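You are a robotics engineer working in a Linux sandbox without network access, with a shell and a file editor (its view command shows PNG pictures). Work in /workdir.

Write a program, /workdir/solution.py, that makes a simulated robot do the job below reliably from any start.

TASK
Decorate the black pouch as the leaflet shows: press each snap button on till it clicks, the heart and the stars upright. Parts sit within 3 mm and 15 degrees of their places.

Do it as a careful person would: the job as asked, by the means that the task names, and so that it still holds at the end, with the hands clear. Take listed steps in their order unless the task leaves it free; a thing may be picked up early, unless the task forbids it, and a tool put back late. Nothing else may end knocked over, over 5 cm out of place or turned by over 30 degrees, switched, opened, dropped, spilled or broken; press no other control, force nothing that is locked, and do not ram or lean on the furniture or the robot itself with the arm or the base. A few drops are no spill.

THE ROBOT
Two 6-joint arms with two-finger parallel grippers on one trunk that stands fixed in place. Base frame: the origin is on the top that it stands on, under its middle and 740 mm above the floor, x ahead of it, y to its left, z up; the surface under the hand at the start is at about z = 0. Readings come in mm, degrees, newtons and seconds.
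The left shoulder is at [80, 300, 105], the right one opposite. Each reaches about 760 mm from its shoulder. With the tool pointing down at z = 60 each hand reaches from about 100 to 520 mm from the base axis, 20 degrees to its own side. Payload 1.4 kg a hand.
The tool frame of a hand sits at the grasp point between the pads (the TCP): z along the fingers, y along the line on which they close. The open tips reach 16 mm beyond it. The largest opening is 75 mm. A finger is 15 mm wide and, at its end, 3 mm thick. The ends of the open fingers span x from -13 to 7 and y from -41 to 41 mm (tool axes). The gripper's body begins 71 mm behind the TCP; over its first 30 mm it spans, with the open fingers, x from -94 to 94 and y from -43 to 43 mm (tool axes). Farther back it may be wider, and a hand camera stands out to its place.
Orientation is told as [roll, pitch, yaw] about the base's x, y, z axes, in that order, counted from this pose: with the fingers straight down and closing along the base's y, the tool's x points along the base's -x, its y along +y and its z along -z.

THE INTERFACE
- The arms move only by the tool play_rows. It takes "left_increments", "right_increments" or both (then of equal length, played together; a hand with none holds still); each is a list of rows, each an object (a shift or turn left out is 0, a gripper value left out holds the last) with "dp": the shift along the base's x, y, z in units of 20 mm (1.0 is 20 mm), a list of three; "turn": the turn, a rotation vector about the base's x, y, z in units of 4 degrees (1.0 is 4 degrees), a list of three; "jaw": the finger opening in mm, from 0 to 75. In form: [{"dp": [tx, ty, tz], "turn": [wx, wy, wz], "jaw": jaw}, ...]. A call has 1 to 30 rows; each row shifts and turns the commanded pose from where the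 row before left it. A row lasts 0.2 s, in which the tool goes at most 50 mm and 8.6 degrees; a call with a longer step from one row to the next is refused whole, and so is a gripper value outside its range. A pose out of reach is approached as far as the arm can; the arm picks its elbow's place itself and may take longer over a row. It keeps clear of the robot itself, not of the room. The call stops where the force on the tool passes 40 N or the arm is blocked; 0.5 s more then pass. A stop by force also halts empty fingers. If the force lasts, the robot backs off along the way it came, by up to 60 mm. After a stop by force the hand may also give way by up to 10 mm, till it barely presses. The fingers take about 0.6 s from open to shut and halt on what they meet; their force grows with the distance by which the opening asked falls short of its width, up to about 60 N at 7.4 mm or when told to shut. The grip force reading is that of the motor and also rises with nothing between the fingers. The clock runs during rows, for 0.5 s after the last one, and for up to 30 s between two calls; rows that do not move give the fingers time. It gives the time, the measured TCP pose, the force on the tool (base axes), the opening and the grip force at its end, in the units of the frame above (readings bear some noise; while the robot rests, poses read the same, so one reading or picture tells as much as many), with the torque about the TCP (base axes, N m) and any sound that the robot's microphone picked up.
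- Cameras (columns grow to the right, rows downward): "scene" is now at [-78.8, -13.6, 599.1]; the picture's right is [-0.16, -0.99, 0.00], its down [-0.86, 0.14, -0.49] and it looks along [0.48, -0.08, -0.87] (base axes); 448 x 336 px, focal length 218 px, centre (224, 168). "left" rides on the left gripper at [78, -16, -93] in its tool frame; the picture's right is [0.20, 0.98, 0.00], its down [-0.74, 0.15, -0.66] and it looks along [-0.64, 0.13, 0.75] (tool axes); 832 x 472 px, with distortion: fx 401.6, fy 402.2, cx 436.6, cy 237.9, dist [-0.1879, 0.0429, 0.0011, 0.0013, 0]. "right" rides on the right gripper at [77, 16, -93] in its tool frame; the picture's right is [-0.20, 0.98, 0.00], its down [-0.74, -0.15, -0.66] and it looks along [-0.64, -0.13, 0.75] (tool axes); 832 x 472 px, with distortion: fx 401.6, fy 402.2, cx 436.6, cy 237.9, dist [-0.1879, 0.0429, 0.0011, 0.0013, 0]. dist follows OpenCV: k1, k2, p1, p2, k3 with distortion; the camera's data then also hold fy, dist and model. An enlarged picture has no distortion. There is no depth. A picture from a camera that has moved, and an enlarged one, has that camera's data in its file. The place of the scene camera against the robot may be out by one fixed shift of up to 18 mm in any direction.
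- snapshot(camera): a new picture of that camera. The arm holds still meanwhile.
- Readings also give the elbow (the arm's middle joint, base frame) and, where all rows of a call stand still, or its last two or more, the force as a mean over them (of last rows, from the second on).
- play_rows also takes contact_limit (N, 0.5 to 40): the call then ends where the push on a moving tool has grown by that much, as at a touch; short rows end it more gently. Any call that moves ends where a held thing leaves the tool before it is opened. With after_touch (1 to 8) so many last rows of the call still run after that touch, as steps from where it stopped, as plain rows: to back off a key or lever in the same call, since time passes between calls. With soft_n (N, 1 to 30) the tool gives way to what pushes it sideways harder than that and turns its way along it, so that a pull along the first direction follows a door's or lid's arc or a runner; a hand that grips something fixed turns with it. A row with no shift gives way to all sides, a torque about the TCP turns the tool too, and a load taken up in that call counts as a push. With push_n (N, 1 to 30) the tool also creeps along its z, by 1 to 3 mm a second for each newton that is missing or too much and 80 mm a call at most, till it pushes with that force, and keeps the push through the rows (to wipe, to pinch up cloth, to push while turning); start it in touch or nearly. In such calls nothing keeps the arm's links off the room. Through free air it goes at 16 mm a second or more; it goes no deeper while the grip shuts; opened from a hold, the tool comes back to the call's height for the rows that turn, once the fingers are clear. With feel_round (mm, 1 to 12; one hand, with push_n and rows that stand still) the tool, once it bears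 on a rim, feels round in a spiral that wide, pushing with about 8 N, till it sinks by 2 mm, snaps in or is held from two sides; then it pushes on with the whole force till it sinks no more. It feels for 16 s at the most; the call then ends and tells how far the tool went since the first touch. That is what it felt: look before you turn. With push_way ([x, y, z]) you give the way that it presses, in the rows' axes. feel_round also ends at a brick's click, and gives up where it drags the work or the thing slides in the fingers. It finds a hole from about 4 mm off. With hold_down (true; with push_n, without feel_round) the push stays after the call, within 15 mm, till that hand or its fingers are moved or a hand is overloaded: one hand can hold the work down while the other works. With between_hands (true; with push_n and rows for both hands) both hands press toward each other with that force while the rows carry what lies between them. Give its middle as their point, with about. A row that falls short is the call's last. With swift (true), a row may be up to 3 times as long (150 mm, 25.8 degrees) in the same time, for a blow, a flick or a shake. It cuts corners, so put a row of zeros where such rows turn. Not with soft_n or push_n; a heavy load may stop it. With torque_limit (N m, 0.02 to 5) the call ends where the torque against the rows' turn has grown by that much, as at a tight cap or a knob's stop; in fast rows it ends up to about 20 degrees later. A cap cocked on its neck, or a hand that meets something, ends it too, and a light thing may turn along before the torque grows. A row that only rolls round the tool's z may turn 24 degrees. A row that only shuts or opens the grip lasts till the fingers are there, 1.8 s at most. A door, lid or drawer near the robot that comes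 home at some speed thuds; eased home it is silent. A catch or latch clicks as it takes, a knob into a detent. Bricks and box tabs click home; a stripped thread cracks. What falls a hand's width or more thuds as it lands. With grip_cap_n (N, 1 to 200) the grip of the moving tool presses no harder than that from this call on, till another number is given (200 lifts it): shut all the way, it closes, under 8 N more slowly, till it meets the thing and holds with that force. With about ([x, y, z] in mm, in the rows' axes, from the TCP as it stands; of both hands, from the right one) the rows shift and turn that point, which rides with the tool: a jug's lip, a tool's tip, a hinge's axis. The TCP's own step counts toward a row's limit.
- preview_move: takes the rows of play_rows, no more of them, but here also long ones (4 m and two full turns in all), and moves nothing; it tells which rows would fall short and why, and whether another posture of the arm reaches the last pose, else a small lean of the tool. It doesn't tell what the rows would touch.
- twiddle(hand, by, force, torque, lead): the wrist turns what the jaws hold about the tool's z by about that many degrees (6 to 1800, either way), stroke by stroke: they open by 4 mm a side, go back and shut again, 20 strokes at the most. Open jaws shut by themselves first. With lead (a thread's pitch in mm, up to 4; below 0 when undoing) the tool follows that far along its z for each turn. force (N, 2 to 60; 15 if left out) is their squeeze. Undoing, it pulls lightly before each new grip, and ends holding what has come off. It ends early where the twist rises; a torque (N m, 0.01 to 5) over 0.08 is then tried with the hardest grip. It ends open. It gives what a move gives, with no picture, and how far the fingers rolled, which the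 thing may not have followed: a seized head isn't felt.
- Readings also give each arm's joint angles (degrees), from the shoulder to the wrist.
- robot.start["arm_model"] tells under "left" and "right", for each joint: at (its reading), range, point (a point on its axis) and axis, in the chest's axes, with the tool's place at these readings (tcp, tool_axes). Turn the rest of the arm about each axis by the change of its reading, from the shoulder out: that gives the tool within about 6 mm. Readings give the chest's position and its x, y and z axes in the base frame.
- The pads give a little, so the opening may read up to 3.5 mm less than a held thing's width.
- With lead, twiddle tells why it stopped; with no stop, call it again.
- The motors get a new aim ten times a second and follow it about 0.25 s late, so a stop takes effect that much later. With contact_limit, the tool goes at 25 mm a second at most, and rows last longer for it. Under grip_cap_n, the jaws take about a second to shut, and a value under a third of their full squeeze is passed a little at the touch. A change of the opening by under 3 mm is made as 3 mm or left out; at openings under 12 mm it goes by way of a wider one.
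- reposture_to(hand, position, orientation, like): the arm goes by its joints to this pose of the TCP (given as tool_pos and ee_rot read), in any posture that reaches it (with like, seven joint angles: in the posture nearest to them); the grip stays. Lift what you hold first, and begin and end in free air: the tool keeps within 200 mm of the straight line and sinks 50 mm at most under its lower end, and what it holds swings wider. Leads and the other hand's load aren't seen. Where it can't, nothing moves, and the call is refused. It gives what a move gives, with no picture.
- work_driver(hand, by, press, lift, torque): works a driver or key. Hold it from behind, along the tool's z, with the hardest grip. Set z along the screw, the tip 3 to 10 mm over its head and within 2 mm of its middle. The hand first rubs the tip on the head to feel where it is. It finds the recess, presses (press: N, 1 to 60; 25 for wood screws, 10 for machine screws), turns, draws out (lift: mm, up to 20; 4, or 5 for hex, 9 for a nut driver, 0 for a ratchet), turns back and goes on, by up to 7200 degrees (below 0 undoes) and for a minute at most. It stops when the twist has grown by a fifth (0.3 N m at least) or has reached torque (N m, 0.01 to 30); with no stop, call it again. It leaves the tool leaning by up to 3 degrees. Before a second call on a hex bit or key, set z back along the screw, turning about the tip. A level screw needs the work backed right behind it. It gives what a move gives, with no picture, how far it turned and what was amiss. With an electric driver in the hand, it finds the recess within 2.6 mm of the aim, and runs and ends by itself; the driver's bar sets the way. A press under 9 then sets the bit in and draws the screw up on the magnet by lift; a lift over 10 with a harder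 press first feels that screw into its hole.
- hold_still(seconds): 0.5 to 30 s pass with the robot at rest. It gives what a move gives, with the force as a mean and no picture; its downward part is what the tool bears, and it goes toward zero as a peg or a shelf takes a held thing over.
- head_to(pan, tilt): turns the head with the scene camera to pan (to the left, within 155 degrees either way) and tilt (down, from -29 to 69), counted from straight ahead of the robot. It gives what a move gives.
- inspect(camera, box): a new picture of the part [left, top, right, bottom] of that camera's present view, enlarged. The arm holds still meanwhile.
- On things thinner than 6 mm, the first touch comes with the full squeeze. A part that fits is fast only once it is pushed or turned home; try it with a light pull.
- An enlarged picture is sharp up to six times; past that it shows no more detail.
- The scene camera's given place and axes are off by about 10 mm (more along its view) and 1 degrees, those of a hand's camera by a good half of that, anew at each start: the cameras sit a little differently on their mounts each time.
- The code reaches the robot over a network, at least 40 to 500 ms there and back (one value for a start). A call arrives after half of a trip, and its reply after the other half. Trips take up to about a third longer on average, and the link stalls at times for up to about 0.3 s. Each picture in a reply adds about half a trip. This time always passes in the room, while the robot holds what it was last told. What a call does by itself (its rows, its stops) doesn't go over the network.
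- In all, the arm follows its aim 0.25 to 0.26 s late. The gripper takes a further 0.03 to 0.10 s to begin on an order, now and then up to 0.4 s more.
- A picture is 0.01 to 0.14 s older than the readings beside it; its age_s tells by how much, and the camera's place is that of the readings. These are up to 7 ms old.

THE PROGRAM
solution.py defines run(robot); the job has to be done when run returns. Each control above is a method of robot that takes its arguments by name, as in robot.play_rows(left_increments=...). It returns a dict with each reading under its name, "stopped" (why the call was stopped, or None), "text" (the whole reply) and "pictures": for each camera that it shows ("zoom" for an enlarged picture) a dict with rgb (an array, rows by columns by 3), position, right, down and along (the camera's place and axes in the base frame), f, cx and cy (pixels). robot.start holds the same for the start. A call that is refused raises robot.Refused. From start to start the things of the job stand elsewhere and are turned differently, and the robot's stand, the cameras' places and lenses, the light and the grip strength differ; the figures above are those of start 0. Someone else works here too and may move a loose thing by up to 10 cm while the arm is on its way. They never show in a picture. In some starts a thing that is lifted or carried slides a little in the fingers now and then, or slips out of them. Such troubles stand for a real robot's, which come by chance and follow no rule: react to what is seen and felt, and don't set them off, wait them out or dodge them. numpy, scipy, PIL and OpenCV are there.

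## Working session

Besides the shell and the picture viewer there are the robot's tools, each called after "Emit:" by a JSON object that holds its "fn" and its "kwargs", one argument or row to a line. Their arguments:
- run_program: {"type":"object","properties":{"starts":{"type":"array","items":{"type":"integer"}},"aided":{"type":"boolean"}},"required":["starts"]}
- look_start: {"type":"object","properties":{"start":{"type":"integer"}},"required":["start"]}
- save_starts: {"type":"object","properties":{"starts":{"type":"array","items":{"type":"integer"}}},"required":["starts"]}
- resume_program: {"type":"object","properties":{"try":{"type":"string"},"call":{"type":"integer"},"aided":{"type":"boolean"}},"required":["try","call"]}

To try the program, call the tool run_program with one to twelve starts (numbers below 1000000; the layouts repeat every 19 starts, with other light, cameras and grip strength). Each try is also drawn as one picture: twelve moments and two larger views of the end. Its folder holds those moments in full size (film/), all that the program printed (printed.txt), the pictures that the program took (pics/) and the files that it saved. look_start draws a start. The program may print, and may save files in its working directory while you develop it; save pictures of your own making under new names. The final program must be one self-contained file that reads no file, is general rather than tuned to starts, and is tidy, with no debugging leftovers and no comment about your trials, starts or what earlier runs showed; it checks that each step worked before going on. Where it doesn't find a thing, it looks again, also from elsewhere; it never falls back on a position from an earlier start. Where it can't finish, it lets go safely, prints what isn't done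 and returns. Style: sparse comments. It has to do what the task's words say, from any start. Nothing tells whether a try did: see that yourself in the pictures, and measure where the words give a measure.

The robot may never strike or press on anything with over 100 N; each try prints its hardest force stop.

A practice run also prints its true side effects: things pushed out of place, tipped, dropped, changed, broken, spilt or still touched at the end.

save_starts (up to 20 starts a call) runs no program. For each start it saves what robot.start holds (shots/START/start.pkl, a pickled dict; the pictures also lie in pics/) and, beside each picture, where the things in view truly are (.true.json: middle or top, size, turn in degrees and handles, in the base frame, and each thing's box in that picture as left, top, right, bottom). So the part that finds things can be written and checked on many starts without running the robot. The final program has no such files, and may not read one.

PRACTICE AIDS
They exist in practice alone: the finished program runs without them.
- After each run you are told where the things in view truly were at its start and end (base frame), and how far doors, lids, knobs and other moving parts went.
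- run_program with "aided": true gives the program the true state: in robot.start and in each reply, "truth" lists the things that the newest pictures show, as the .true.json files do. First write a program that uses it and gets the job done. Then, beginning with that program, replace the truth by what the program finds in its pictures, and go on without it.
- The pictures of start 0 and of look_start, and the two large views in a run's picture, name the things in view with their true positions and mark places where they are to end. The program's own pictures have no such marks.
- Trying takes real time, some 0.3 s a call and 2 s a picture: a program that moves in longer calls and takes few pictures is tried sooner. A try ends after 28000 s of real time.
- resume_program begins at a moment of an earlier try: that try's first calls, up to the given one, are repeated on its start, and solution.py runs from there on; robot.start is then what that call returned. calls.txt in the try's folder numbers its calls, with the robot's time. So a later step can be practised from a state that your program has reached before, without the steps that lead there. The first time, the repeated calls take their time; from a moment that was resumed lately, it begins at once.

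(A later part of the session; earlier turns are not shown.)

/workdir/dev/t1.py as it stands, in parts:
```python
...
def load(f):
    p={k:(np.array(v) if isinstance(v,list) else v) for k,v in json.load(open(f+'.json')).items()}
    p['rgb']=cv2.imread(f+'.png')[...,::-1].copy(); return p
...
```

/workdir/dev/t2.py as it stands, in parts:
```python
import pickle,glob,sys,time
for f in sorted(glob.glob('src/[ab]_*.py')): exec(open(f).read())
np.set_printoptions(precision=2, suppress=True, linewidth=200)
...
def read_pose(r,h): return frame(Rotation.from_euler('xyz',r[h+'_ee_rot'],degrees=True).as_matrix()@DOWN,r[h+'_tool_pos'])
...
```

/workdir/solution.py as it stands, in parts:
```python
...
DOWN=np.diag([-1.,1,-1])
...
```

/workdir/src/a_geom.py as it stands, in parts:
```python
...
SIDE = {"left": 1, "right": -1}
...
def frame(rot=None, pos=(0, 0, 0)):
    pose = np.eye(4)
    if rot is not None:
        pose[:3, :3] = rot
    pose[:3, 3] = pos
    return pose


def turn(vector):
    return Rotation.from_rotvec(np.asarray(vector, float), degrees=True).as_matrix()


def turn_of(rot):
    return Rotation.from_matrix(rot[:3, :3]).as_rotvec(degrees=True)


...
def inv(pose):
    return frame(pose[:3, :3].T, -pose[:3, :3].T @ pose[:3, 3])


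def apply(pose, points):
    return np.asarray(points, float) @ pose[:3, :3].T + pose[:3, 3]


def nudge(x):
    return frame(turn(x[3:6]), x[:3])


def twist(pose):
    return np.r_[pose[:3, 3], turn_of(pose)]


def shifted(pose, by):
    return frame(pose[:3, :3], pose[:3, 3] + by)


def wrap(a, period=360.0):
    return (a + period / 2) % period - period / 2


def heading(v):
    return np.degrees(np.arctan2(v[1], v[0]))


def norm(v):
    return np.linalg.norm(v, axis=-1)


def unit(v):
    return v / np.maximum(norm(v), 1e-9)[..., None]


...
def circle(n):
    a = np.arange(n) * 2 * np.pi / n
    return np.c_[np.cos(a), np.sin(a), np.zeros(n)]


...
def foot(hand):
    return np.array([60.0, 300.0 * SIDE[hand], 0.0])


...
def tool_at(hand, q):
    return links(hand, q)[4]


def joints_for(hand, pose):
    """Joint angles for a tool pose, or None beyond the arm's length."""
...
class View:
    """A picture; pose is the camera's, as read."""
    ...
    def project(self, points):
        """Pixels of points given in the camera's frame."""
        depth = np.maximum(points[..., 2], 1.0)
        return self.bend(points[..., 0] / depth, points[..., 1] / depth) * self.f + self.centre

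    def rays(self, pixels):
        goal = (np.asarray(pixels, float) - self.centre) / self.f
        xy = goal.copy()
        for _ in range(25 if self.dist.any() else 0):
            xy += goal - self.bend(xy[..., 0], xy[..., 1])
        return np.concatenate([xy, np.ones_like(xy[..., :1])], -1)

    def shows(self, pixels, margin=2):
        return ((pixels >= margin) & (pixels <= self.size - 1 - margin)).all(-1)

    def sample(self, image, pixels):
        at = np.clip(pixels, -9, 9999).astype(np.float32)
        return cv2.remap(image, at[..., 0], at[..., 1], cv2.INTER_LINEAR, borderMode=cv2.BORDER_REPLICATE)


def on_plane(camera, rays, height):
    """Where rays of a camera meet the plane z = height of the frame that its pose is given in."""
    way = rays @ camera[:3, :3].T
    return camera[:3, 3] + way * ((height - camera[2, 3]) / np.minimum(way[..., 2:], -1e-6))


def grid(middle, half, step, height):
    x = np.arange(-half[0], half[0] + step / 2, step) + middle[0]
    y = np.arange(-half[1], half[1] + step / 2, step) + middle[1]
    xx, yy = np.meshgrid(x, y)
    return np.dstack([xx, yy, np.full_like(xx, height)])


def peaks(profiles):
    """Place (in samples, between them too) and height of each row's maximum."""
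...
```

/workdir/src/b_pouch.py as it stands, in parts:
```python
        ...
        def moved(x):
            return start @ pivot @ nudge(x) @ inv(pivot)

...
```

View /workdir/pics/a.png

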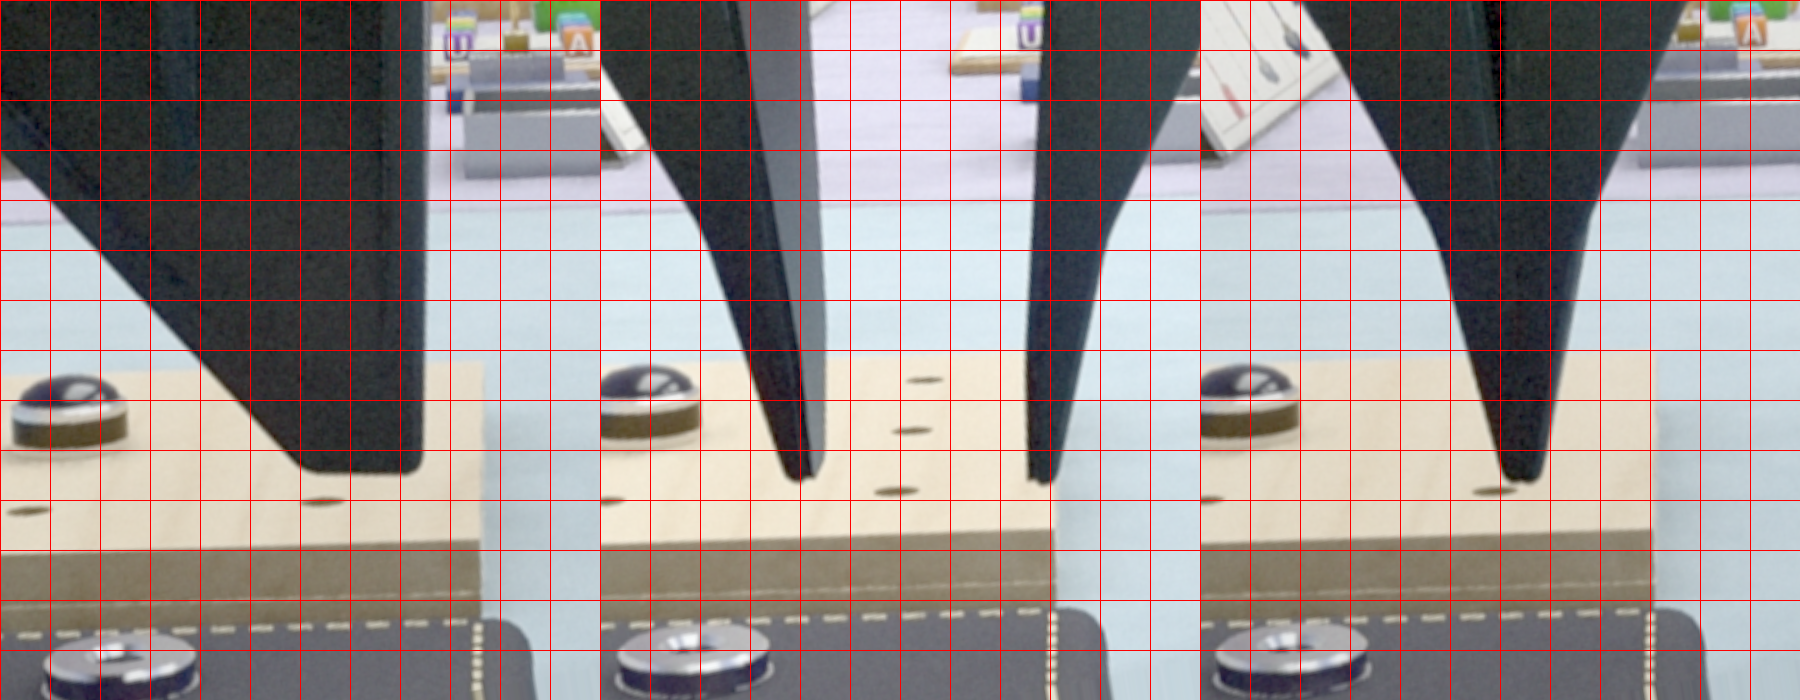

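```bash
cd /workdir
cat >> src/a_geom.py <<'E'

def settle(misses, x, spread, sigma, rounds=5):
    """Robust least squares, with x held to zero within spread."""
    spread = np.asarray(spread, float)
    for _ in range(rounds):
        miss = misses(x)
        slope = np.array([misses(x + d) - miss for d in np.eye(len(x)) * 1e-3]).T * 1e3
        w = 1 / np.hypot(sigma, miss / 1.5)
        x = x - np.linalg.lstsq(np.r_[slope * w[:, None], np.diag(1 / spread)], np.r_[miss * w, x / spread], rcond=None)[0]
    return x


def find_edges(view, image, pose, points, normals, reach, least):
    """Where the image falls most steeply along each outline normal, within reach (mm)."""
    local = apply(pose, points)
    scale = view.f[0] / local[:, 2].mean()
    step = max(0.5, reach * scale / 20)
    gap = max(2, int(round(0.25 * scale / step)))
    across = np.arange(-int(reach * scale / step) - gap - 1, int(reach * scale / step) + gap + 2) * step
    middle = view.project(local)
    pixels = middle[:, None] + across[:, None] * normals[:, None]
    profile = ndimage.gaussian_filter1d(view.sample(image, pixels), gap / 2, axis=1, mode="nearest")
    fall = profile[:, :-2 * gap] - profile[:, 2 * gap:]
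    place, height = peaks(fall * (1 - 0.3 * (across[gap:-gap] / across[-gap - 1]) ** 2))
    found = middle + (across[gap] + place * step)[:, None] * normals
    return found, (height > least) & view.shows(found), scale


def fit_outline(view, image, pose, outline, reaches, spread, least, prior=None):
    """Move a thing (posed in the camera's frame) till its outline lies on edges. Gives the share that does."""
    prior = pose if prior is None else prior
    for reach in reaches:
        points, normals = outline(pose)
        if len(points) < 12:
            return pose, 0.0
        found, seen, scale = find_edges(view, image, pose, points, normals, reach, least)
        if seen.sum() < 10:
            return pose, 0.0

        def misses(x):
            return ((view.project(apply(prior @ nudge(x), points[seen])) - found[seen]) * normals[seen]).sum(1) / scale

        x = settle(misses, twist(inv(prior) @ pose), spread, 0.2 * reach, 3)
        pose = prior @ nudge(x)
    return pose, (np.abs(misses(x)) < max(0.25, 0.8 / scale)).sum() / len(points)


def picture_normals(view, pose, points, along, outward):
    here = view.project(apply(pose, points))
    way = unit(view.project(apply(pose, points + 0.1 * along)) - here)
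    normals = np.c_[way[:, 1], -way[:, 0]]
    out = view.project(apply(pose, points + 0.1 * outward)) - here
    return normals * np.where((normals * out).sum(1) < 0, -1, 1)[:, None]

E
cat > src/c_finger.py <<'E'

# ---------------------------------------------------------------- the fingers (x, outward from the pad, z in the tool's frame)

TIP = 16.0
FINGER_END = np.array([(7, 0, 15.7), (7, 1.9, 15.7), (-5, 0, 15.7), (-5, 1.9, 15.7),
                       (7, 0, 0), (7, 5.8, 0), (-21, 0, 0), (-21, 5.8, 0)], float)
FINGER_ROOT = np.array([(7.5, 0, -9), (7.5, 8, -9), (8, 0, -45), (8, 28, -45), (-40, 0, -20), (-40, 12, -20)], float)


def finger(corners, gap, side):
    return (corners + [0, gap / 2, 0]) * [1, side, 1]


def hull_of(pixels):
    return cv2.convexHull(pixels.astype(np.float32), returnPoints=False)[:, 0]


def finger_outline(view, tool, gap, sides=(-1, 1)):
    points, normals = [], []
    for side in sides:
        corners = finger(FINGER_END, gap, side)
        pixels = view.project(apply(tool, corners))
        hull = hull_of(pixels)
        for a, b in zip(hull, np.roll(hull, -1)):
            if max(corners[a, 2], corners[b, 2]) > 1:
                t = np.linspace(0.25, 0.75, 5) if abs(corners[a, 1] - corners[b, 1]) > 1 > abs(
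                    corners[a, 2] - corners[b, 2]) else np.linspace(0.1, 0.9, 14)
                way = unit(pixels[b] - pixels[a])
                out = np.array([way[1], -way[0]])
                points.append(corners[a] + t[:, None] * (corners[b] - corners[a]))
                normals.append(np.tile(out * np.sign(out @ (pixels[a] - pixels.mean(0))), (len(t), 1)))
    return np.concatenate(points), np.concatenate(normals)


def behind_fingers(view, tool, gap, pixels, margin):
    """Which pixels the fingers cover, or come within margin (pixels) of."""
    covered = np.zeros(len(pixels), bool)
    for side in (-1, 1):
        corners = view.project(apply(tool, finger(np.r_[FINGER_END, FINGER_ROOT], gap, side)))
        hull = corners[hull_of(corners)]
        way = unit(np.roll(hull, -1, 0) - hull)
        out = np.c_[way[:, 1], -way[:, 0]]
        out *= np.sign(((hull - hull.mean(0)) * out).sum(1))[:, None]
        covered |= (((pixels[:, None] - hull) * out).sum(2) < margin).all(1)
    return covered


def fit_fingers(view, tool, gap):
    """The tool's true pose in its camera's frame, from the fingertips against something light."""
    dark = -view.grey / np.percentile(view.grey, 70)
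    scale = view.f[0] / norm(tool[:3, 3])
    shifts = grid((0, 0), (14, 14), 0.4, 0)[..., :2].reshape(-1, 1, 2) * scale
    tips, seen = [], []
    for side in (-1, 1):
        points, normals = finger_outline(view, tool, gap, [side])
        pixels = view.project(apply(tool, points)) + shifts
        step = view.sample(dark, pixels - 0.6 * scale * normals) - view.sample(dark, pixels + 0.6 * scale * normals)
        end = points[:, 2] > 15
        step = np.clip(step, -0.4, 0.4)
        tips.append(finger(FINGER_END[0], gap, side))
        seen.append(view.project(apply(tool, tips[-1])) + shifts[(step.mean(1) + step[:, end].mean(1)).argmax(), 0])
    spread = [5, 5, 5, 0.6, 0.6, 0.6]
    x = settle(lambda x: (view.project(apply(tool @ nudge(x), tips)) - seen).ravel() / scale, np.zeros(6), spread, 0.5, 8)
    return fit_outline(view, dark, tool @ nudge(x), lambda pose: finger_outline(view, pose, gap),
                       (1.5, 1.0, 0.7), spread, 0.08, tool)

E
sed -i "s#src/\[ab\]_\*.py#src/[a-w]_*.py#" dev/t2.py
cat > dev/t5.py <<'E'
exec(open('dev/t2.py').read().split("if __name__")[0])
S=[]
for s in range(19):
    r=pickle.load(open(f'shots/{s}/start.pkl','rb'))
    for h in SIDE:
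        v=View(r['pictures'][h]); X=inv(v.pose)@read_pose(r,h)
        T,q=fit_fingers(v,X,r[h+'_finger_gap'])
        S.append((s,h,v,X,T,q))
for h in SIDE:
    print(h,'nominal spread',np.std([twist(inv(x[3])) for x in S if x[1]==h],0))
print(np.round([x[5] for x in S],2))
G=[x for x in S if x[5]>.6]
D=np.array([twist(inv(x[3])@x[4]) for x in G]); print(len(G),D.mean(0),D.std(0)); print([(x[0],x[1][0],twist(inv(x[3])@x[4])[:3].round(1).tolist()) for x in G if x[0] in(5,10)])
ims=[]
for s,h,v,X,T,q in S[:12]:
    row=[]
    for side in(-1,1):
        p,n=finger_outline(v,T,74.9,[side]); px=v.project(apply(T,p)); c=px.mean(0).astype(int)-[25,30]
        im=cv2.resize(v.rgb[c[1]:c[1]+50,c[0]:c[0]+50,::-1].astype(np.uint8),None,fx=5,fy=5,interpolation=cv2.INTER_CUBIC)
        for a in (px-c+.5)*5-.5: cv2.circle(im,tuple(a.round().astype(int)),1,(0,0,255),-1)
        row.append(im)
    ims.append(np.hstack(row))
cv2.imwrite('pics/a.png',np.vstack([np.hstack(ims[i:i+3]) for i in range(0,12,3)]))
E
python3 dev/t5.py
```

```text
left nominal spread [0.25 0.34 0.14 0.06 0.06 0.05]
right nominal spread [0.97 1.01 0.31 0.07 0.06 0.05]
[0.81 0.68 0.81 0.85 0.78 0.7  0.83 0.77 0.82 0.77 0.84 0.77 0.76 0.48 0.8  0.8  0.78 0.76 0.86 0.8  0.78 0.87 0.77 0.77 0.74 0.82 0.83 0.76 0.77 0.81 0.84 0.86 0.86 0.82 0.78 0.77 0.79 0.71]
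37 [-0.46 -0.83 -1.43  0.16 -0.68 -0.07] [5.25 2.91 5.59 0.39 0.22 0.34]
[(5, 'l', [-0.8, 2.3, 3.6]), (5, 'r', [-0.7, -5.9, -6.7]), (10, 'l', [-15.4, 2.2, -0.4]), (10, 'r', [-6.9, 1.0, 5.3])]
```

View /workdir/pics/a.png

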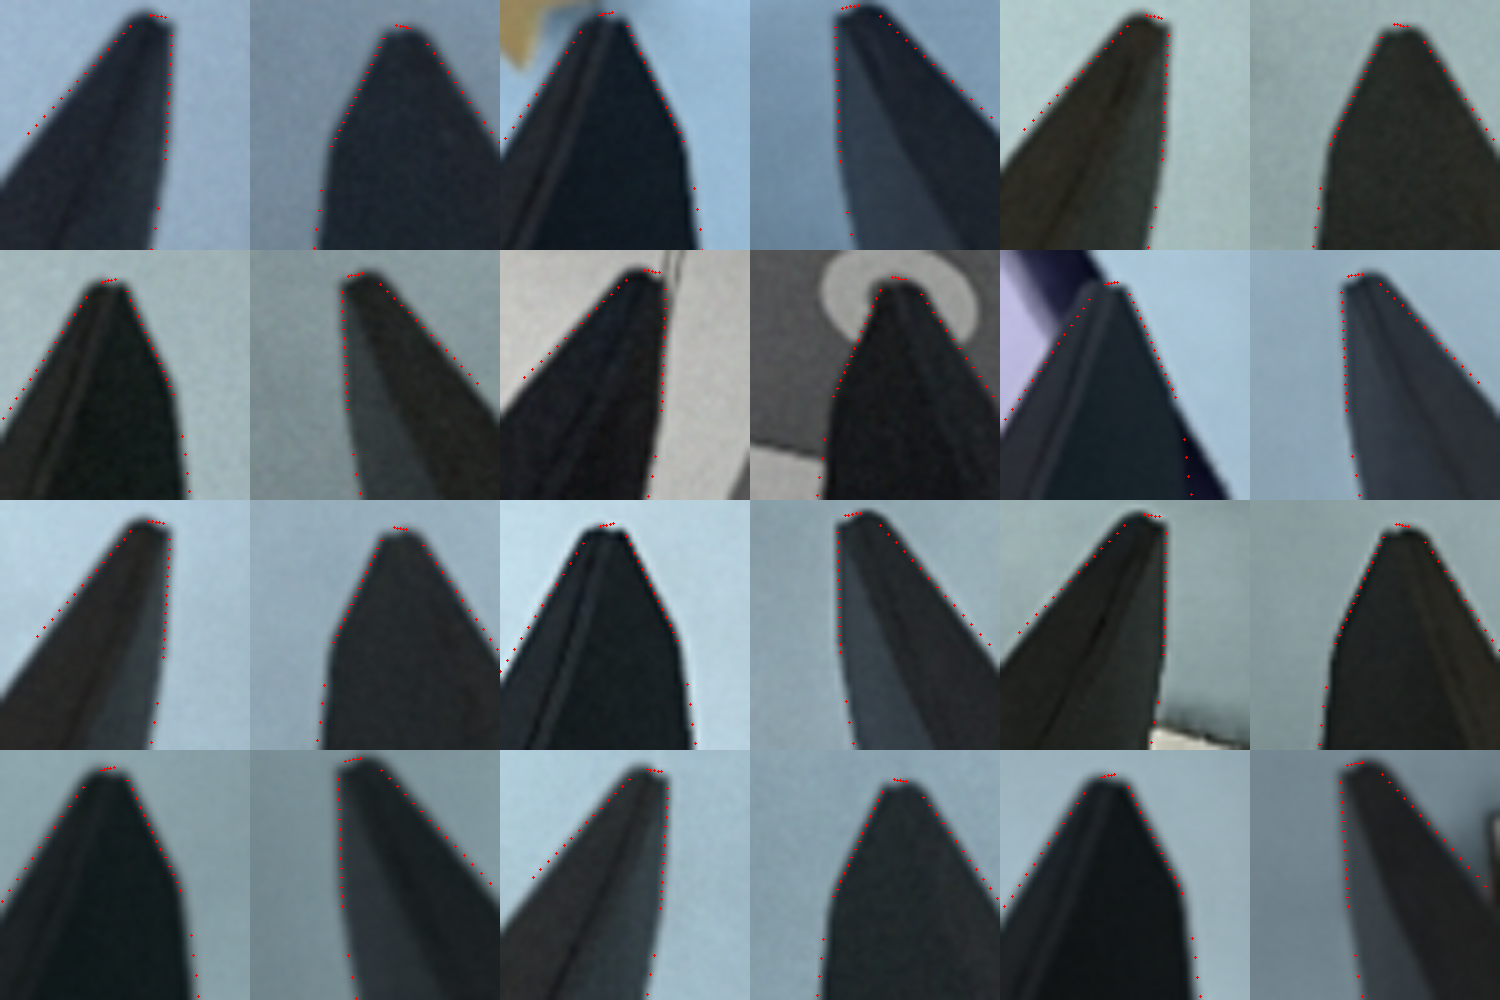

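```bash
cd /workdir; cat > dev/t6.py <<'E'
exec(open('dev/t2.py').read().split("if __name__")[0])
import json, matplotlib
E
cat > dev/t6.py <<'E'
exec(open('dev/t2.py').read().split("if __name__")[0])
import json
rows=[];mats=[]
for s in range(19):
    r=pickle.load(open(f'shots/{s}/start.pkl','rb'))
    for c in ('scene','left','right'):
        im=r['pictures'][c]['rgb'].astype(np.float32); hsv=cv2.cvtColor(im,cv2.COLOR_RGB2HSV)
        m=(hsv[...,0]>160)&(hsv[...,0]<230)&(hsv[...,1]>.08)&(hsv[...,1]<.5)&(hsv[...,2]>100)
        mats.append(np.median(hsv[m],0))
        for t in json.load(open(f'shots/{s}/pics/000_{c}.true.json'))['things']:
            if 'box' in t and ('snap' in t['name'] or 'board' in t['name']) and 'spare' not in t['name']:
                l,u,rr,d=t['box']; w=hsv[max(u,0):d+1,max(l,0):rr+1].reshape(-1,3)
                if len(w)<20: continue
                ch=w[:,1]*w[:,2]/(w[:,2]+30)
                if 'round' not in t['name']: ch=ch*((w[:,0]<120)|(w[:,0]>260))
                k=np.argsort(-ch)[len(w)//20:len(w)//5]
                w=w[k].copy(); w[:,0]=(w[:,0]+12)%360-12
                rows.append((t['name'].split()[0],c=='scene',*np.median(w,0)))
print('mat',np.percentile(mats,[0,10,50,90,100],axis=0).T)
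for sc in(True,False):
    for n,lo,hi in [('round',-12,12),('round',12,36),('round',36,70),('round',70,145),('round',145,192),('round',192,240),('round',240,330),('heart',-20,360),('star',-20,360),('button',-20,360)]:
        a=np.array([r[2:] for r in rows if r[0]==n and r[1]==sc and lo<=r[2]<hi])
        if len(a): print(sc,n,len(a),*[np.percentile(a[:,k],[0,15,50,85,100]).round(2 if k==1 else 0) for k in range(3)])
E
python3 dev/t6.py
```

```text
mat [[166.15 183.36 200.   206.91 207.91]
 [  0.08   0.11   0.18   0.24   0.28]
 [146.   167.6  189.   213.2  230.  ]]
True round 8 [-10.  -9.  -7.  -3.  -3.] [0.56 0.63 0.7  0.79 0.81] [131. 139. 156. 172. 177.]
True round 10 [20. 21. 24. 25. 25.] [0.46 0.56 0.59 0.63 0.73] [173. 193. 206. 218. 223.]
True round 8 [44. 46. 46. 48. 50.] [0.57 0.58 0.63 0.69 0.71] [195. 205. 222. 242. 244.]
True round 12 [103. 105. 109. 123. 127.] [0.43 0.55 0.57 0.6  0.67] [119. 128. 160. 171. 192.]
True round 12 [173. 174. 177. 181. 185.] [0.63 0.65 0.69 0.73 0.76] [133. 148. 158. 172. 177.]
True round 8 [215. 216. 217. 218. 218.] [0.67 0.69 0.73 0.74 0.77] [149. 158. 176. 194. 197.]
True round 10 [253. 254. 260. 266. 270.] [0.51 0.53 0.6  0.64 0.72] [133. 150. 161. 182. 196.]
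True heart 14 [317. 325. 334. 339. 341.] [0.38 0.39 0.45 0.49 0.5 ] [146. 166. 196. 225. 230.]
True star 26 [38. 41. 44. 48. 52.] [0.3  0.4  0.45 0.56 0.73] [ 77.  87. 118. 156. 233.]
True button 37 [34. 34. 38. 43. 45.] [0.13 0.21 0.28 0.35 0.37] [167. 185. 205. 226. 241.]
False round 4 [-10. -10.  -9.  -8.  -7.] [0.59 0.72 0.89 0.92 0.94] [110. 139. 181. 196. 202.]
False round 10 [26. 28. 29. 30. 31.] [0.42 0.85 0.9  0.94 0.97] [140. 195. 214. 229. 255.]
False round 9 [44. 46. 48. 50. 52.] [0.79 0.8  0.92 0.95 0.96] [190. 209. 231. 240. 253.]
False round 5 [104. 104. 104. 112. 119.] [0.7  0.75 0.8  0.81 0.81] [111. 131. 164. 183. 184.]
False round 3 [177. 178. 178. 178. 178.] [0.95 0.95 0.95 0.96 0.97] [153. 154. 157. 157. 157.]
False round 9 [202. 213. 214. 216. 216.] [0.18 0.77 0.86 0.89 0.91] [113. 181. 190. 208. 248.]
False round 8 [256. 260. 264. 268. 275.] [0.66 0.66 0.69 0.72 0.73] [112. 145. 190. 220. 234.]
False heart 8 [324. 331. 334. 336. 337.] [0.44 0.45 0.52 0.54 0.56] [182. 194. 224. 250. 255.]
False star 12 [38. 40. 42. 43. 47.] [0.38 0.55 0.6  0.69 0.8 ] [ 86. 109. 126. 146. 189.]
False button 23 [ 34.  36.  41. 198. 204.] [0.11 0.16 0.23 0.3  0.32] [ 32. 165. 212. 231. 246.]
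```

```bash
cd /workdir
cat > src/d_button.py <<'E'

# ---------------------------------------------------------------- the buttons (origin at the stud's end, z through the face, y upright)

STUD = 3.0
MAT = np.array([0.82, 0.94, 1.0])
COLOURS = {"red": (352, 20, 0.45), "orange": (26, 15, 0.45), "yellow": (47, 14, 0.45), "green": (108, 34, 0.4),
           "teal": (176, 20, 0.52), "blue": (216, 22, 0.55), "purple": (263, 28, 0.36),
           "heart": (332, 20, 0.24), "star": (44, 26, 0.14)}


def hue_map(view, balance):
    hsv = cv2.cvtColor(view.rgb * balance.astype(np.float32), cv2.COLOR_RGB2HSV)
    return hsv[..., 0], hsv[..., 1] * hsv[..., 2] / (hsv[..., 2] + 25), hsv[..., 2]


def colour_map(hues, kind):
    """From 0 to 1: how surely each pixel has a button's colour."""
    hue, width, least = COLOURS[kind]
    near = np.clip(2.5 * (1.2 - np.abs(wrap(hues[0] - hue)) / width), 0, 1)
    return (near * np.clip(0.5 + (hues[1] / least - 1) * 1.2, 0, 1)).astype(np.float32)


def mat_balance(view):
    """Colour gains that take out a camera's cast, going by the mat."""
    hue, sat, value = hue_map(view, np.ones(3))
    mat = (hue > 150) & (hue < 225) & (sat > 0.06) & (sat < 0.4) & (value > 0.7 * np.percentile(value, 80))
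    if mat.mean() < 0.08:
        return np.ones(3)
    gain = MAT / np.median(view.rgb[mat], 0)
    return np.clip(gain / gain.mean(), 0.8, 1.25)


def rings(outline, levels):
    return np.array([outline * [scale, scale, 0] + [0, 0, z] for scale, z in levels])


def ring_axes(ring):
    along = unit(np.roll(ring, -1, 0) - np.roll(ring, 1, 0))
    return along, np.cross(along, UP)


def stack_outline(view, pose, stack):
    """The silhouette of like rings, one over the other."""
    along, out = ring_axes(stack[0])
    normals = picture_normals(view, pose, stack[len(stack) // 2], along, out)
    level = (view.project(apply(pose, stack)) * normals).sum(-1).argmax(0)
    return stack[level, np.arange(len(level))], normals


class Shape:
    """layers holds (rings, coloured) from the stud up."""

    def __init__(self, layers, period, rim):
        self.layers, self.period = layers, period
        stud = rings(circle(8), [(2.8, 0)])[0]
        self.hull = np.concatenate([stud, *rings(rim, [(1, STUD)]), *(s.reshape(-1, 3) for s, _ in layers)])
        self.middle = np.array([0, 0, 8.0])

    def draw(self, view, pose, low, scale, size):
        canvas = np.zeros((size, size), np.uint8)
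        for stack, coloured in self.layers[::1 if inv(pose)[2, 3] > 8 else -1]:
            pixels = np.clip((view.project(apply(pose, stack)) - low) * scale * 16, -3e4, 3e4).astype(np.int32)
            if self.period == 0:
                cv2.fillConvexPoly(canvas, cv2.convexHull(pixels.reshape(-1, 2)), coloured, shift=4)
                continue
            for t in np.linspace(0, 1, 9):
                cv2.fillPoly(canvas, [(pixels[0] * (1 - t) + pixels[-1] * t).astype(np.int32)], coloured, shift=4)
        return canvas

    def outline(self, view, pose):
        points, normals = stack_outline(view, pose, self.layers[-1][0])
        if self.period:
            keep = self.smooth
            return points[keep], normals[keep]
        eye = inv(pose)[:3, 3]
        if eye[2] < 0.2 * norm(eye):
            points, normals = points[:0], normals[:0]
        for ring, way in zip(self.layers[1][0], (-1, 1)):
            along, out = ring_axes(ring)
            near = (out * unit(eye - ring)).sum(1) > 0.2
            if near.any():
                points = np.r_[points, ring[near]]
                normals = np.r_[normals, picture_normals(view, pose, ring[near], along[near], way * UP)]
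        return points, normals


def round_shape(band=(4.2, 9.8), dome=(8.9, 12.0, 16.0, 0.7)):
    radius, base, top, power = dome
    cap = [(radius * r, base + (top - base) * (1 - r * r) ** power) for r in (1, .98, .95, .9, .84, .76, .66, .55, .4, .2)]
    ring = circle(64)
    return Shape([(rings(ring, [(10, STUD), (10, band[0])]), 0), (rings(ring, [(10, band[0]), (10, band[1])]), 1),
                  (rings(ring, [(10, band[1]), (10, base - 1)]), 0), (rings(ring, cap), 1)], 0, ring * 10)


def star_shape(outer=14.2, inner=6.8):
    corners = circle(10) @ rz(90).T * np.tile([outer, inner], 5)[:, None]
    t = np.arange(8)[:, None] / 8
    ring = np.concatenate([a + t * (b - a) for a, b in zip(corners, np.roll(corners, -1, 0))])
    shape = Shape([(rings(ring, [(1, STUD), (1, 13.0)]), 1)], 72, ring)
    shape.smooth = np.arange(80) % 8 > 0
    return shape


def heart_ring(width, height, lift):
    t = np.linspace(0, 2 * np.pi, 2000)
    curve = np.c_[-width * np.sin(t) ** 3, height * (13 * np.cos(t) - 5 * np.cos(2 * t) - 2 * np.cos(3 * t) - np.cos(4 * t)) / 16]
    length = np.r_[0, np.cumsum(norm(np.diff(curve, axis=0)))]
    at = np.arange(80) * length[-1] / 80
    return np.c_[np.interp(at, length, curve[:, 0]), np.interp(at, length, curve[:, 1]) + lift, np.zeros(80)]


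def heart_shape(face=(12.3, 12.3, 0.0), levels=((1, 11.5), (1, 13.3), (0.95, 14.0))):
    body = heart_ring(13.5, 13.5, 0.0)
    shape = Shape([(rings(body, [(1, STUD), (1, 11.0)]), 0), (rings(heart_ring(*face), levels), 1)], 360, body)
    shape.smooth = np.abs(wrap(np.arange(80), 40)) > 2
    return shape


SHAPES = {**dict.fromkeys(COLOURS, round_shape()), "star": star_shape(), "heart": heart_shape()}


def lying_turns(shape, tipped):
    """Ways in which a button may lie on the table."""
    spins = np.arange(0, shape.period or 1, 12)
    if tipped:
        turns = [rx(180) @ rz(spin) for spin in spins]
        return turns + [rz(a) @ rx(90) @ rz(spin) for a in range(0, 360, 15) for spin in spins[::3 if shape.period > 72 else 1]]
    leans = [np.eye(3)] + [turn(20 * way) for way in circle(6)]
    return [lean @ rz(spin) for lean in leans for spin in spins]


class Blob:
    """A patch of one colour in a picture, to be compared with a shape."""
    SIZE = 72

    def __init__(self, view, mask, depth):
        self.view = view
        rows, columns = np.nonzero(mask)
        self.middle = np.array([columns.mean(), rows.mean()])
        self.scale = self.SIZE / 54 * depth / view.f[0] / norm(view.rays(self.middle))
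        self.low = self.middle - self.SIZE / 2 / self.scale
        self.pixels = grid((35.5, 35.5), (35.5, 35.5), 1, 0)[..., :2] / self.scale + self.low
        self.mask = view.sample(mask.astype(np.float32), self.pixels) > 0.5
        self.hidden = ~view.shows(self.pixels, 0)

    def draw(self, shape, pose):
        return (shape.draw(self.view, pose, self.low, self.scale, self.SIZE) > 0) & ~self.hidden

    def overlap(self, shape, pose):
        drawn = self.draw(shape, pose)
        return (drawn & self.mask).sum() / max(1, (drawn | (self.mask & ~self.hidden)).sum())

    def centred(self, shape, pose):
        """The pose shifted so that the shape's picture has the blob's middle."""
        rows, columns = np.nonzero(self.draw(shape, pose))
        if len(rows) < 10:
            return pose
        off = np.diff(self.view.rays([np.array([columns.mean(), rows.mean()]) / self.scale + self.low, self.middle]), axis=0)[0]
        return shifted(pose, off * pose[2, 3])


def fit_button(view, image, shape, pose, spread, fingers=None, reaches=(2.5, 1.5, 1.0, 0.6, 0.5)):
    """Fit a shape to a colour map. fingers is the tool in the camera's frame and its opening."""
    about = frame(None, shape.middle)

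    def outline(at):
        at = at @ inv(about)
        points, normals = shape.outline(view, at)
        free = np.ones(len(points), bool)
        if fingers:
            free = ~behind_fingers(view, *fingers, view.project(apply(at, points)), 0.8 * view.f[0] / at[2, 3])
        return points[free] - shape.middle, normals[free]

    pose, share = fit_outline(view, image, pose @ about, outline, reaches, spread, 0.12)
    return pose @ inv(about), share


def measure_button(view, image, mask, shape, camera, floor=0.0, tipped=False):
    """The pose (in the camera's frame) of the button that a mask shows, and how well it fits, up to 1."""
    rows, columns = np.nonzero(mask)
    place = on_plane(camera, view.rays([columns.mean(), rows.mean()]), floor + 10)
    blob = Blob(view, mask, apply(inv(camera), place)[2])
    guesses = []
    for rot in lying_turns(shape, tipped):
        pose = blob.centred(shape, inv(camera) @ frame(rot, place - rot @ shape.middle))
        guesses.append((blob.overlap(shape, pose), pose))
    fits = []
    for _, pose in sorted(guesses, key=lambda guess: -guess[0])[:5]:
        pose, share = fit_button(view, image, shape, pose, [8, 8, 8, 10, 10, 10], reaches=(3, 3, 2, 1.5, 1, 0.6, 0.5))
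        fits.append((0.5 * share + 0.5 * blob.overlap(shape, pose), pose))
    quality, pose = max(fits, key=lambda fit: fit[0])
    return pose, quality


def patches(image, close):
    """Connected patches of a colour map as (mask, middle, area), gaps of close pixels bridged."""
    solid = (image > 0.5).astype(np.uint8)
    size = 2 * int(close / 2) + 1
    joined = cv2.dilate(solid, cv2.getStructuringElement(cv2.MORPH_ELLIPSE, (size, size)))
    count, labels = cv2.connectedComponents(joined)
    labels *= solid
    areas = np.bincount(labels.ravel(), minlength=count)
    for k in 1 + np.argsort(-areas[1:])[:40]:
        if areas[k] > 4:
            mask = labels == k
            yield mask, np.array(np.nonzero(mask)).mean(1)[::-1], areas[k]

E
cat > src/f_arm.py <<'E'

# ---------------------------------------------------------------- an arm with its camera

def stance_of(hand, pose):
    """Azimuth and radius of the hand's root, height of the TCP, pitch, sway and roll."""
    q = joints_for(hand, pose)
    root = pose[:3, 3] - pose[:3, :3] @ TCP - foot(hand)
    return np.array([q[0], norm(root[:2]), pose[2, 3], q[1:4].sum() - 180, q[4], q[5]])


def stance_pose(hand, stance):
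    azimuth, radius, height, pitch, sway, roll = stance
    rot = rz(azimuth) @ ry(pitch) @ rx(sway) @ rz(roll) @ DOWN
    place = foot(hand) + rz(azimuth)[:, 0] * radius + rot @ TCP
    return frame(rot, (*place[:2], height))


def between(a, b, t):
    return frame(turn(t * turn_of(b @ inv(a))) @ a[:3, :3], a[:3, 3] + t * (b[:3, 3] - a[:3, 3]))


def rows_along(poses):
    return [{"dp": ((b[:3, 3] - a[:3, 3]) / 20).tolist(), "turn": (turn_of(b @ inv(a)) / 4).tolist()}
            for a, b in zip(poses, poses[1:])]


class Arm:
    """Poses are true ones unless named read; the joints' errors are learnt from what the camera sees."""

    def __init__(self, link, hand):
        self.link, self.hand = link, hand
        self.offsets = np.zeros(6)
        self.sights = []
        view = View(link.robot.start["pictures"][hand])
        self.eye = self.eye_read = inv(self.read()) @ view.pose
        self.balance = mat_balance(view)

    def reading(self, name):
        return self.link.state[f"{self.hand}_{name}"]

    def read(self):
        rot = Rotation.from_euler("xyz", self.reading("ee_rot"), degrees=True).as_matrix()
        return frame(rot @ DOWN, self.reading("tool_pos"))

    def corrected(self, pose, offsets):
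        q = joints_for(self.hand, pose)
        return pose if q is None else tool_at(self.hand, q + offsets)

    def pose(self):
        return self.corrected(self.read(), self.offsets)

    def aim(self, pose):
        return self.corrected(pose, -self.offsets)

    def camera(self, view):
        return self.corrected(view.pose @ inv(self.eye_read), self.offsets) @ self.eye

    def fingers(self):
        return inv(self.eye), self.reading("finger_gap")

    def learn(self, view, thing, key, height, flat):
        """Note a thing's pose in the camera's frame; things with the same key haven't moved."""
        q = joints_for(self.hand, view.pose @ inv(self.eye_read))
        self.sights = self.sights[-39:] + [(q, self.eye @ thing, key, height, flat)]

        def misses(offsets):
            out, first = [], {}
            for q, held, key, height, flat in self.sights:
                pose = tool_at(self.hand, q + offsets) @ held
                before = first.setdefault(key, pose)
                out += [pose[2, 3] - height, *(pose - before)[:2, 3]]
                if flat:
                    out += [*(pose[:2, 2] * 130), (pose[:3, 0] @ before[:3, 1]) * 130]
            return np.array(out)

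        self.offsets = settle(misses, self.offsets, [1.5, 2, 2, 2, 2, 2], 1.2, 3)

    def play(self, rows, **options):
        """Play rows; False if they fell short."""
        for k in range(0, len(rows), 30):
            reply = self.link.call("play_rows", **{f"{self.hand}_increments": rows[k:k + 30]}, **options)
            if reply["stopped"] or "out of reach" in reply["text"]:
                return False
        return True

    def follow(self, path, step, jaw=None, rest=1, **options):
        """Go along path(t), t from 0 to 1, easing in and out, in rows of about step mm."""
        marks = [path(t) for t in np.linspace(0, 1, 13)]
        size = max(max(norm(b[:3, 3] - a[:3, 3]) / step, norm(turn_of(b @ inv(a))) / 7.5) for a, b in zip(marks, marks[1:]))
        count = max(1, int(np.ceil(12 * size)))
        weights = np.r_[0.4, np.ones(count), 0.4] if count > 2 else np.ones(count)
        poses = [self.read()] + [self.aim(path(t)) for t in np.cumsum(weights) / weights.sum()]
        rows = rows_along(poses) + [{} for _ in range(rest)]
        if jaw is not None:
            rows[0]["jaw"] = float(jaw)
        return self.play(rows, **options)

    def glide(self, goal, step=20.0, **options):
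        start = self.pose()
        return self.follow(lambda t: between(start, goal, t), step, **options)

    def swing(self, goal, step=35.0, **options):
        a, b = stance_of(self.hand, self.pose()), stance_of(self.hand, goal)
        return self.follow(lambda t: stance_pose(self.hand, a + t * (b - a)), step, **options)

    def jaw(self, opening, **options):
        self.play([{"jaw": float(opening)}, {}], **options)

    def look(self):
        return self.link.picture("snapshot", self.hand)

    def zoom(self, wide, point, half):
        """An enlarged picture round a point in the camera's frame, half mm high to each side."""
        size = np.array([wide.size[0] / wide.size[1], 1]) * max(half * wide.f[0] / point[2], wide.size[1] / 12)
        size *= min(1, (wide.size[1] - 2) / 2 / size[1])
        middle = np.clip(wide.project(point), size, wide.size - size)
        return self.link.picture("inspect", self.hand, box=[int(v) for v in np.r_[middle - size, middle + size]])


class Link:
    """The robot and its latest readings."""

    def __init__(self, robot):
        self.robot, self.state = robot, robot.start

    def call(self, control, **arguments):
        self.state = getattr(self.robot, control)(**arguments)
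        return self.state

    def picture(self, control, camera, **arguments):
        pictures = getattr(self.robot, control)(camera=camera, **arguments)["pictures"]
        return View(pictures["zoom" if control == "inspect" else camera])

E
cat > dev/dbg.py <<'E'

import pickle,time
np.set_printoptions(precision=2, suppress=True, linewidth=200)
LOG=[]
class Spy:
    def __init__(s,robot): s._r=robot; s.start=robot.start; s.Refused=robot.Refused; s.truth=robot.start.get('truth',[]); s.n=0; LOG.append(('start',{},robot.start))
    def __getattr__(s,name):
        def f(**k):
            r=getattr(s._r,name)(**k); s.n+=1
            LOG.append((name,k,r))
            if r.get('truth'): s.truth=r['truth']
            return r
        return f
def note(tag,**k): LOG.append(('note:'+tag,k,{}))
def dump(): pickle.dump(LOG,open('log.pkl','wb'))
def extra(r): return [l for l in r['text'].split('\n') if not l.startswith(('left_','right_','left joints','right joints','time','chest','head'))]
E
cat > dev/e5.py <<'E'
def run(robot):
    robot=Spy(robot); link=Link(robot)
    T=robot.truth
    def near(name,h): return min([t for t in T if t['name'].startswith(name)],key=lambda t:abs(norm(np.array(t['centre'])-foot(h))-330))
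    try:
      for h in ('right','left'):
        arm=Arm(link,h)
        arm.swing(stance_pose(h,[0,260,70,0,0,0]))
        w=arm.look()
        for gap in (75,40,10):
            arm.jaw(gap)
            z=arm.zoom(w,inv(arm.eye)[:3,3]+inv(arm.eye)[:3,2]*8,32); note('fingers',h=h,gap=arm.reading('finger_gap'),X=inv(arm.eye_read))
            if gap==75: tool,q=fit_fingers(z,inv(arm.eye_read),arm.reading('finger_gap')); print(h,'fingers',q,twist(arm.eye_read@tool))
        arm.eye=inv(tool); arm.jaw(60)
        for name in (('heart','star','round') if h=='right' else ('round',)):
            P=np.array(near(name,h)['centre']); az=heading(P-foot(h))
            for roll,z,back in ((0,70,0),(-70,50,0),(70,50,0),(0,45,-35),(0,40,15)):
                R=rz(az+roll)@DOWN
                goal=frame(R,P*[1,1,0]+[0,0,z]+R[:,0]*(back-(z-20)*.4))
                if not arm.swing(goal): print('short',extra(link.state))
                w=arm.look(); zz=arm.zoom(w,apply(inv(arm.camera(w)),P),30); note('button',name=name,h=h,cam=arm.camera(w),P=P,balance=arm.balance)
            arm.glide(shifted(arm.pose(),UP*30))
        arm.swing(stance_pose(h,[100*SIDE[h],220,110,0,0,0]))
    finally: dump()
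E
cat src/[a-w]_*.py dev/dbg.py dev/e5.py > solution.py
```

```text
(no output)
```

Emit:
{"fn": "run_program", "kwargs": {
  "starts": [9,15],
  "aided": true
}}

```text
start 9: the program ran to its end; ended at 98 s after 84 calls; force stops 0; side effects: none; picture: runs/010_start9/film.png
truly, at the start (base frame, mm): leather pouch middle [305.0, 60.0, 7.0], turned -90.0 degrees; star snap button middle [396.0, 228.0, 6.0], turned -25.0 degrees; round snap button middle [139.0, 136.0, 8.0], turned 41.0 degrees; round snap button middle [69.0, 148.0, 8.0], turned 43.0 degrees; round snap button middle [398.0, 183.0, 8.0], turned -7.0 degrees; round snap button middle [422.0, -60.0, 8.0], turned -22.0 degrees; round snap button middle [352.0, -261.0, 8.0], turned 120.0 degrees; heart snap button middle [183.0, -126.0, 7.0], turned 14.0 degrees; star snap button middle [397.0, -126.0, 6.0], turned 57.0 degrees; spare snap button middle [318.0, 324.0, 17.0], turned -90.0 degrees; button board middle [295.0, 280.0, 6.0], turned -90.0 degrees; button board middle [295.0, -160.0, 6.0], turned -90.0 degrees; leaflet middle [572.0, 129.0, 133.0], turned -88.0 degrees; suede tassel middle [649.0, -270.0, 305.0], turned -96.0 degrees; suede tassel middle [649.0, -360.0, 305.0], turned -91.0 degrees; suede tassel middle [649.0, -450.0, 305.0], turned -86.0 degrees
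truly, at the end (base frame, mm): leather pouch middle [305.0, 60.0, 7.0], turned -90.0 degrees; round snap button middle [435.0, 15.0, 8.0], turned -148.0 degrees; star snap button middle [396.0, 228.0, 6.0], turned -25.0 degrees; round snap button middle [139.0, 136.0, 8.0], turned 41.0 degrees; round snap button middle [69.0, 148.0, 8.0], turned 43.0 degrees; round snap button middle [398.0, 183.0, 8.0], turned -7.0 degrees; round snap button middle [422.0, -60.0, 8.0], turned -22.0 degrees; heart snap button middle [183.0, -126.0, 7.0], turned 14.0 degrees; scrap tray middle [215.0, -665.0, 11.0], turned -90.0 degrees; button board middle [295.0, 280.0, 6.0], turned -90.0 degrees; button board middle [295.0, -160.0, 6.0], turned -90.0 degrees; bead bar middle [235.0, -865.0, 70.0], turned -90.0 degrees
right fingers 0.7446808510638298 [ 9.6  -3.34 -4.92  0.09 -0.77  0.03]
left fingers 0.7446808510638298 [-5.99  7.46  7.04 -0.68 -0.84 -0.28]

start 15: the program crashed; ended at 27 s after 25 calls; force stops 0; side effects: none; picture: runs/010_start15/film.png
truly, at the start (base frame, mm): leather pouch middle [305.0, 60.0, 7.0], turned -90.0 degrees; star snap button middle [130.0, 240.0, 6.0], turned -80.0 degrees; round snap button middle [414.0, 299.0, 8.0], turned 101.0 degrees; round snap button middle [426.0, 384.0, 8.0], turned -101.0 degrees; round snap button middle [404.0, 182.0, 8.0], turned 82.0 degrees; round snap button middle [425.0, -125.0, 8.0], turned 162.0 degrees; round snap button middle [413.0, -24.0, 8.0], turned -132.0 degrees; heart snap button middle [164.0, -235.0, 7.0], turned -99.0 degrees; star snap button middle [191.0, 154.0, 6.0], turned 6.0 degrees; round snap button middle [78.0, -102.0, 8.0], turned 108.0 degrees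; spare snap button middle [318.0, 324.0, 17.0], turned -90.0 degrees; button board middle [295.0, 280.0, 6.0], turned -90.0 degrees; spare snap button middle [318.0, -160.0, 17.0], turned -90.0 degrees; button board middle [295.0, -160.0, 6.0], turned -90.0 degrees; leaflet middle [566.0, 106.0, 133.0], turned -93.0 degrees; suede tassel middle [649.0, -270.0, 305.0], turned -96.0 degrees
truly, at the end (base frame, mm): leather pouch middle [305.0, 60.0, 7.0], turned -90.0 degrees; star snap button middle [130.0, 240.0, 6.0], turned -80.0 degrees; round snap button middle [414.0, 299.0, 8.0], turned 101.0 degrees; round snap button middle [426.0, 384.0, 8.0], turned -101.0 degrees; round snap button middle [404.0, 182.0, 8.0], turned 82.0 degrees; round snap button middle [425.0, -125.0, 8.0], turned 162.0 degrees; round snap button middle [413.0, -24.0, 8.0], turned -132.0 degrees; heart snap button middle [164.0, -235.0, 7.0], turned -99.0 degrees; star snap button middle [191.0, 154.0, 6.0], turned 6.0 degrees; round snap button middle [78.0, -102.0, 8.0], turned 108.0 degrees; spare snap button middle [318.0, 324.0, 17.0], turned -90.0 degrees; button board middle [295.0, 280.0, 6.0], turned -90.0 degrees; button board middle [295.0, -160.0, 6.0], turned -90.0 degrees; spare snap button middle [318.0, -160.0, 17.0], turned -90.0 degrees; leaflet middle [566.0, 106.0, 133.0], turned -93.0 degrees; scrap tray middle [215.0, -665.0, 11.0], turned -90.0 degrees
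right fingers 0.7553191489361702 [-3.38 -0.63  7.07  0.23 -0.71 -0.33]
short ["right hand out of reach, approached as far as the arm can: row 9 (row 9: the arm would meet the robot's body; short by 1.0 mm and 7.0 degrees)"]
short ["right hand out of reach, approached as far as the arm can: row 1 (row 1: the arm would meet the robot's body; short by 6.0 mm and 2.0 degrees)"]
short ["right hand out of reach, approached as far as the arm can: row 2 (row 2: the arm would meet the robot's body; short by 3.0 mm and 5.0 degrees)"]
Traceback (most recent call last):
  File "solution.py", line 831, in run
    if not arm.swing(goal): print('short',extra(link.state))
           ~~~~~~~~~^^^^^^
  File "solution.py", line 765, in swing
    a, b = stance_of(self.hand, self.pose()), stance_of(self.hand, goal)
                                              ~~~~~~~~~^^^^^^^^^^^^^^^^^
  File "solution.py", line 670, in stance_of
    return np.array([q[0], norm(root[:2]), pose[2, 3], q[1:4].sum() - 180, q[4], q[5]])
                     ~^^^
TypeError: 'NoneType' object is not subscriptable
```

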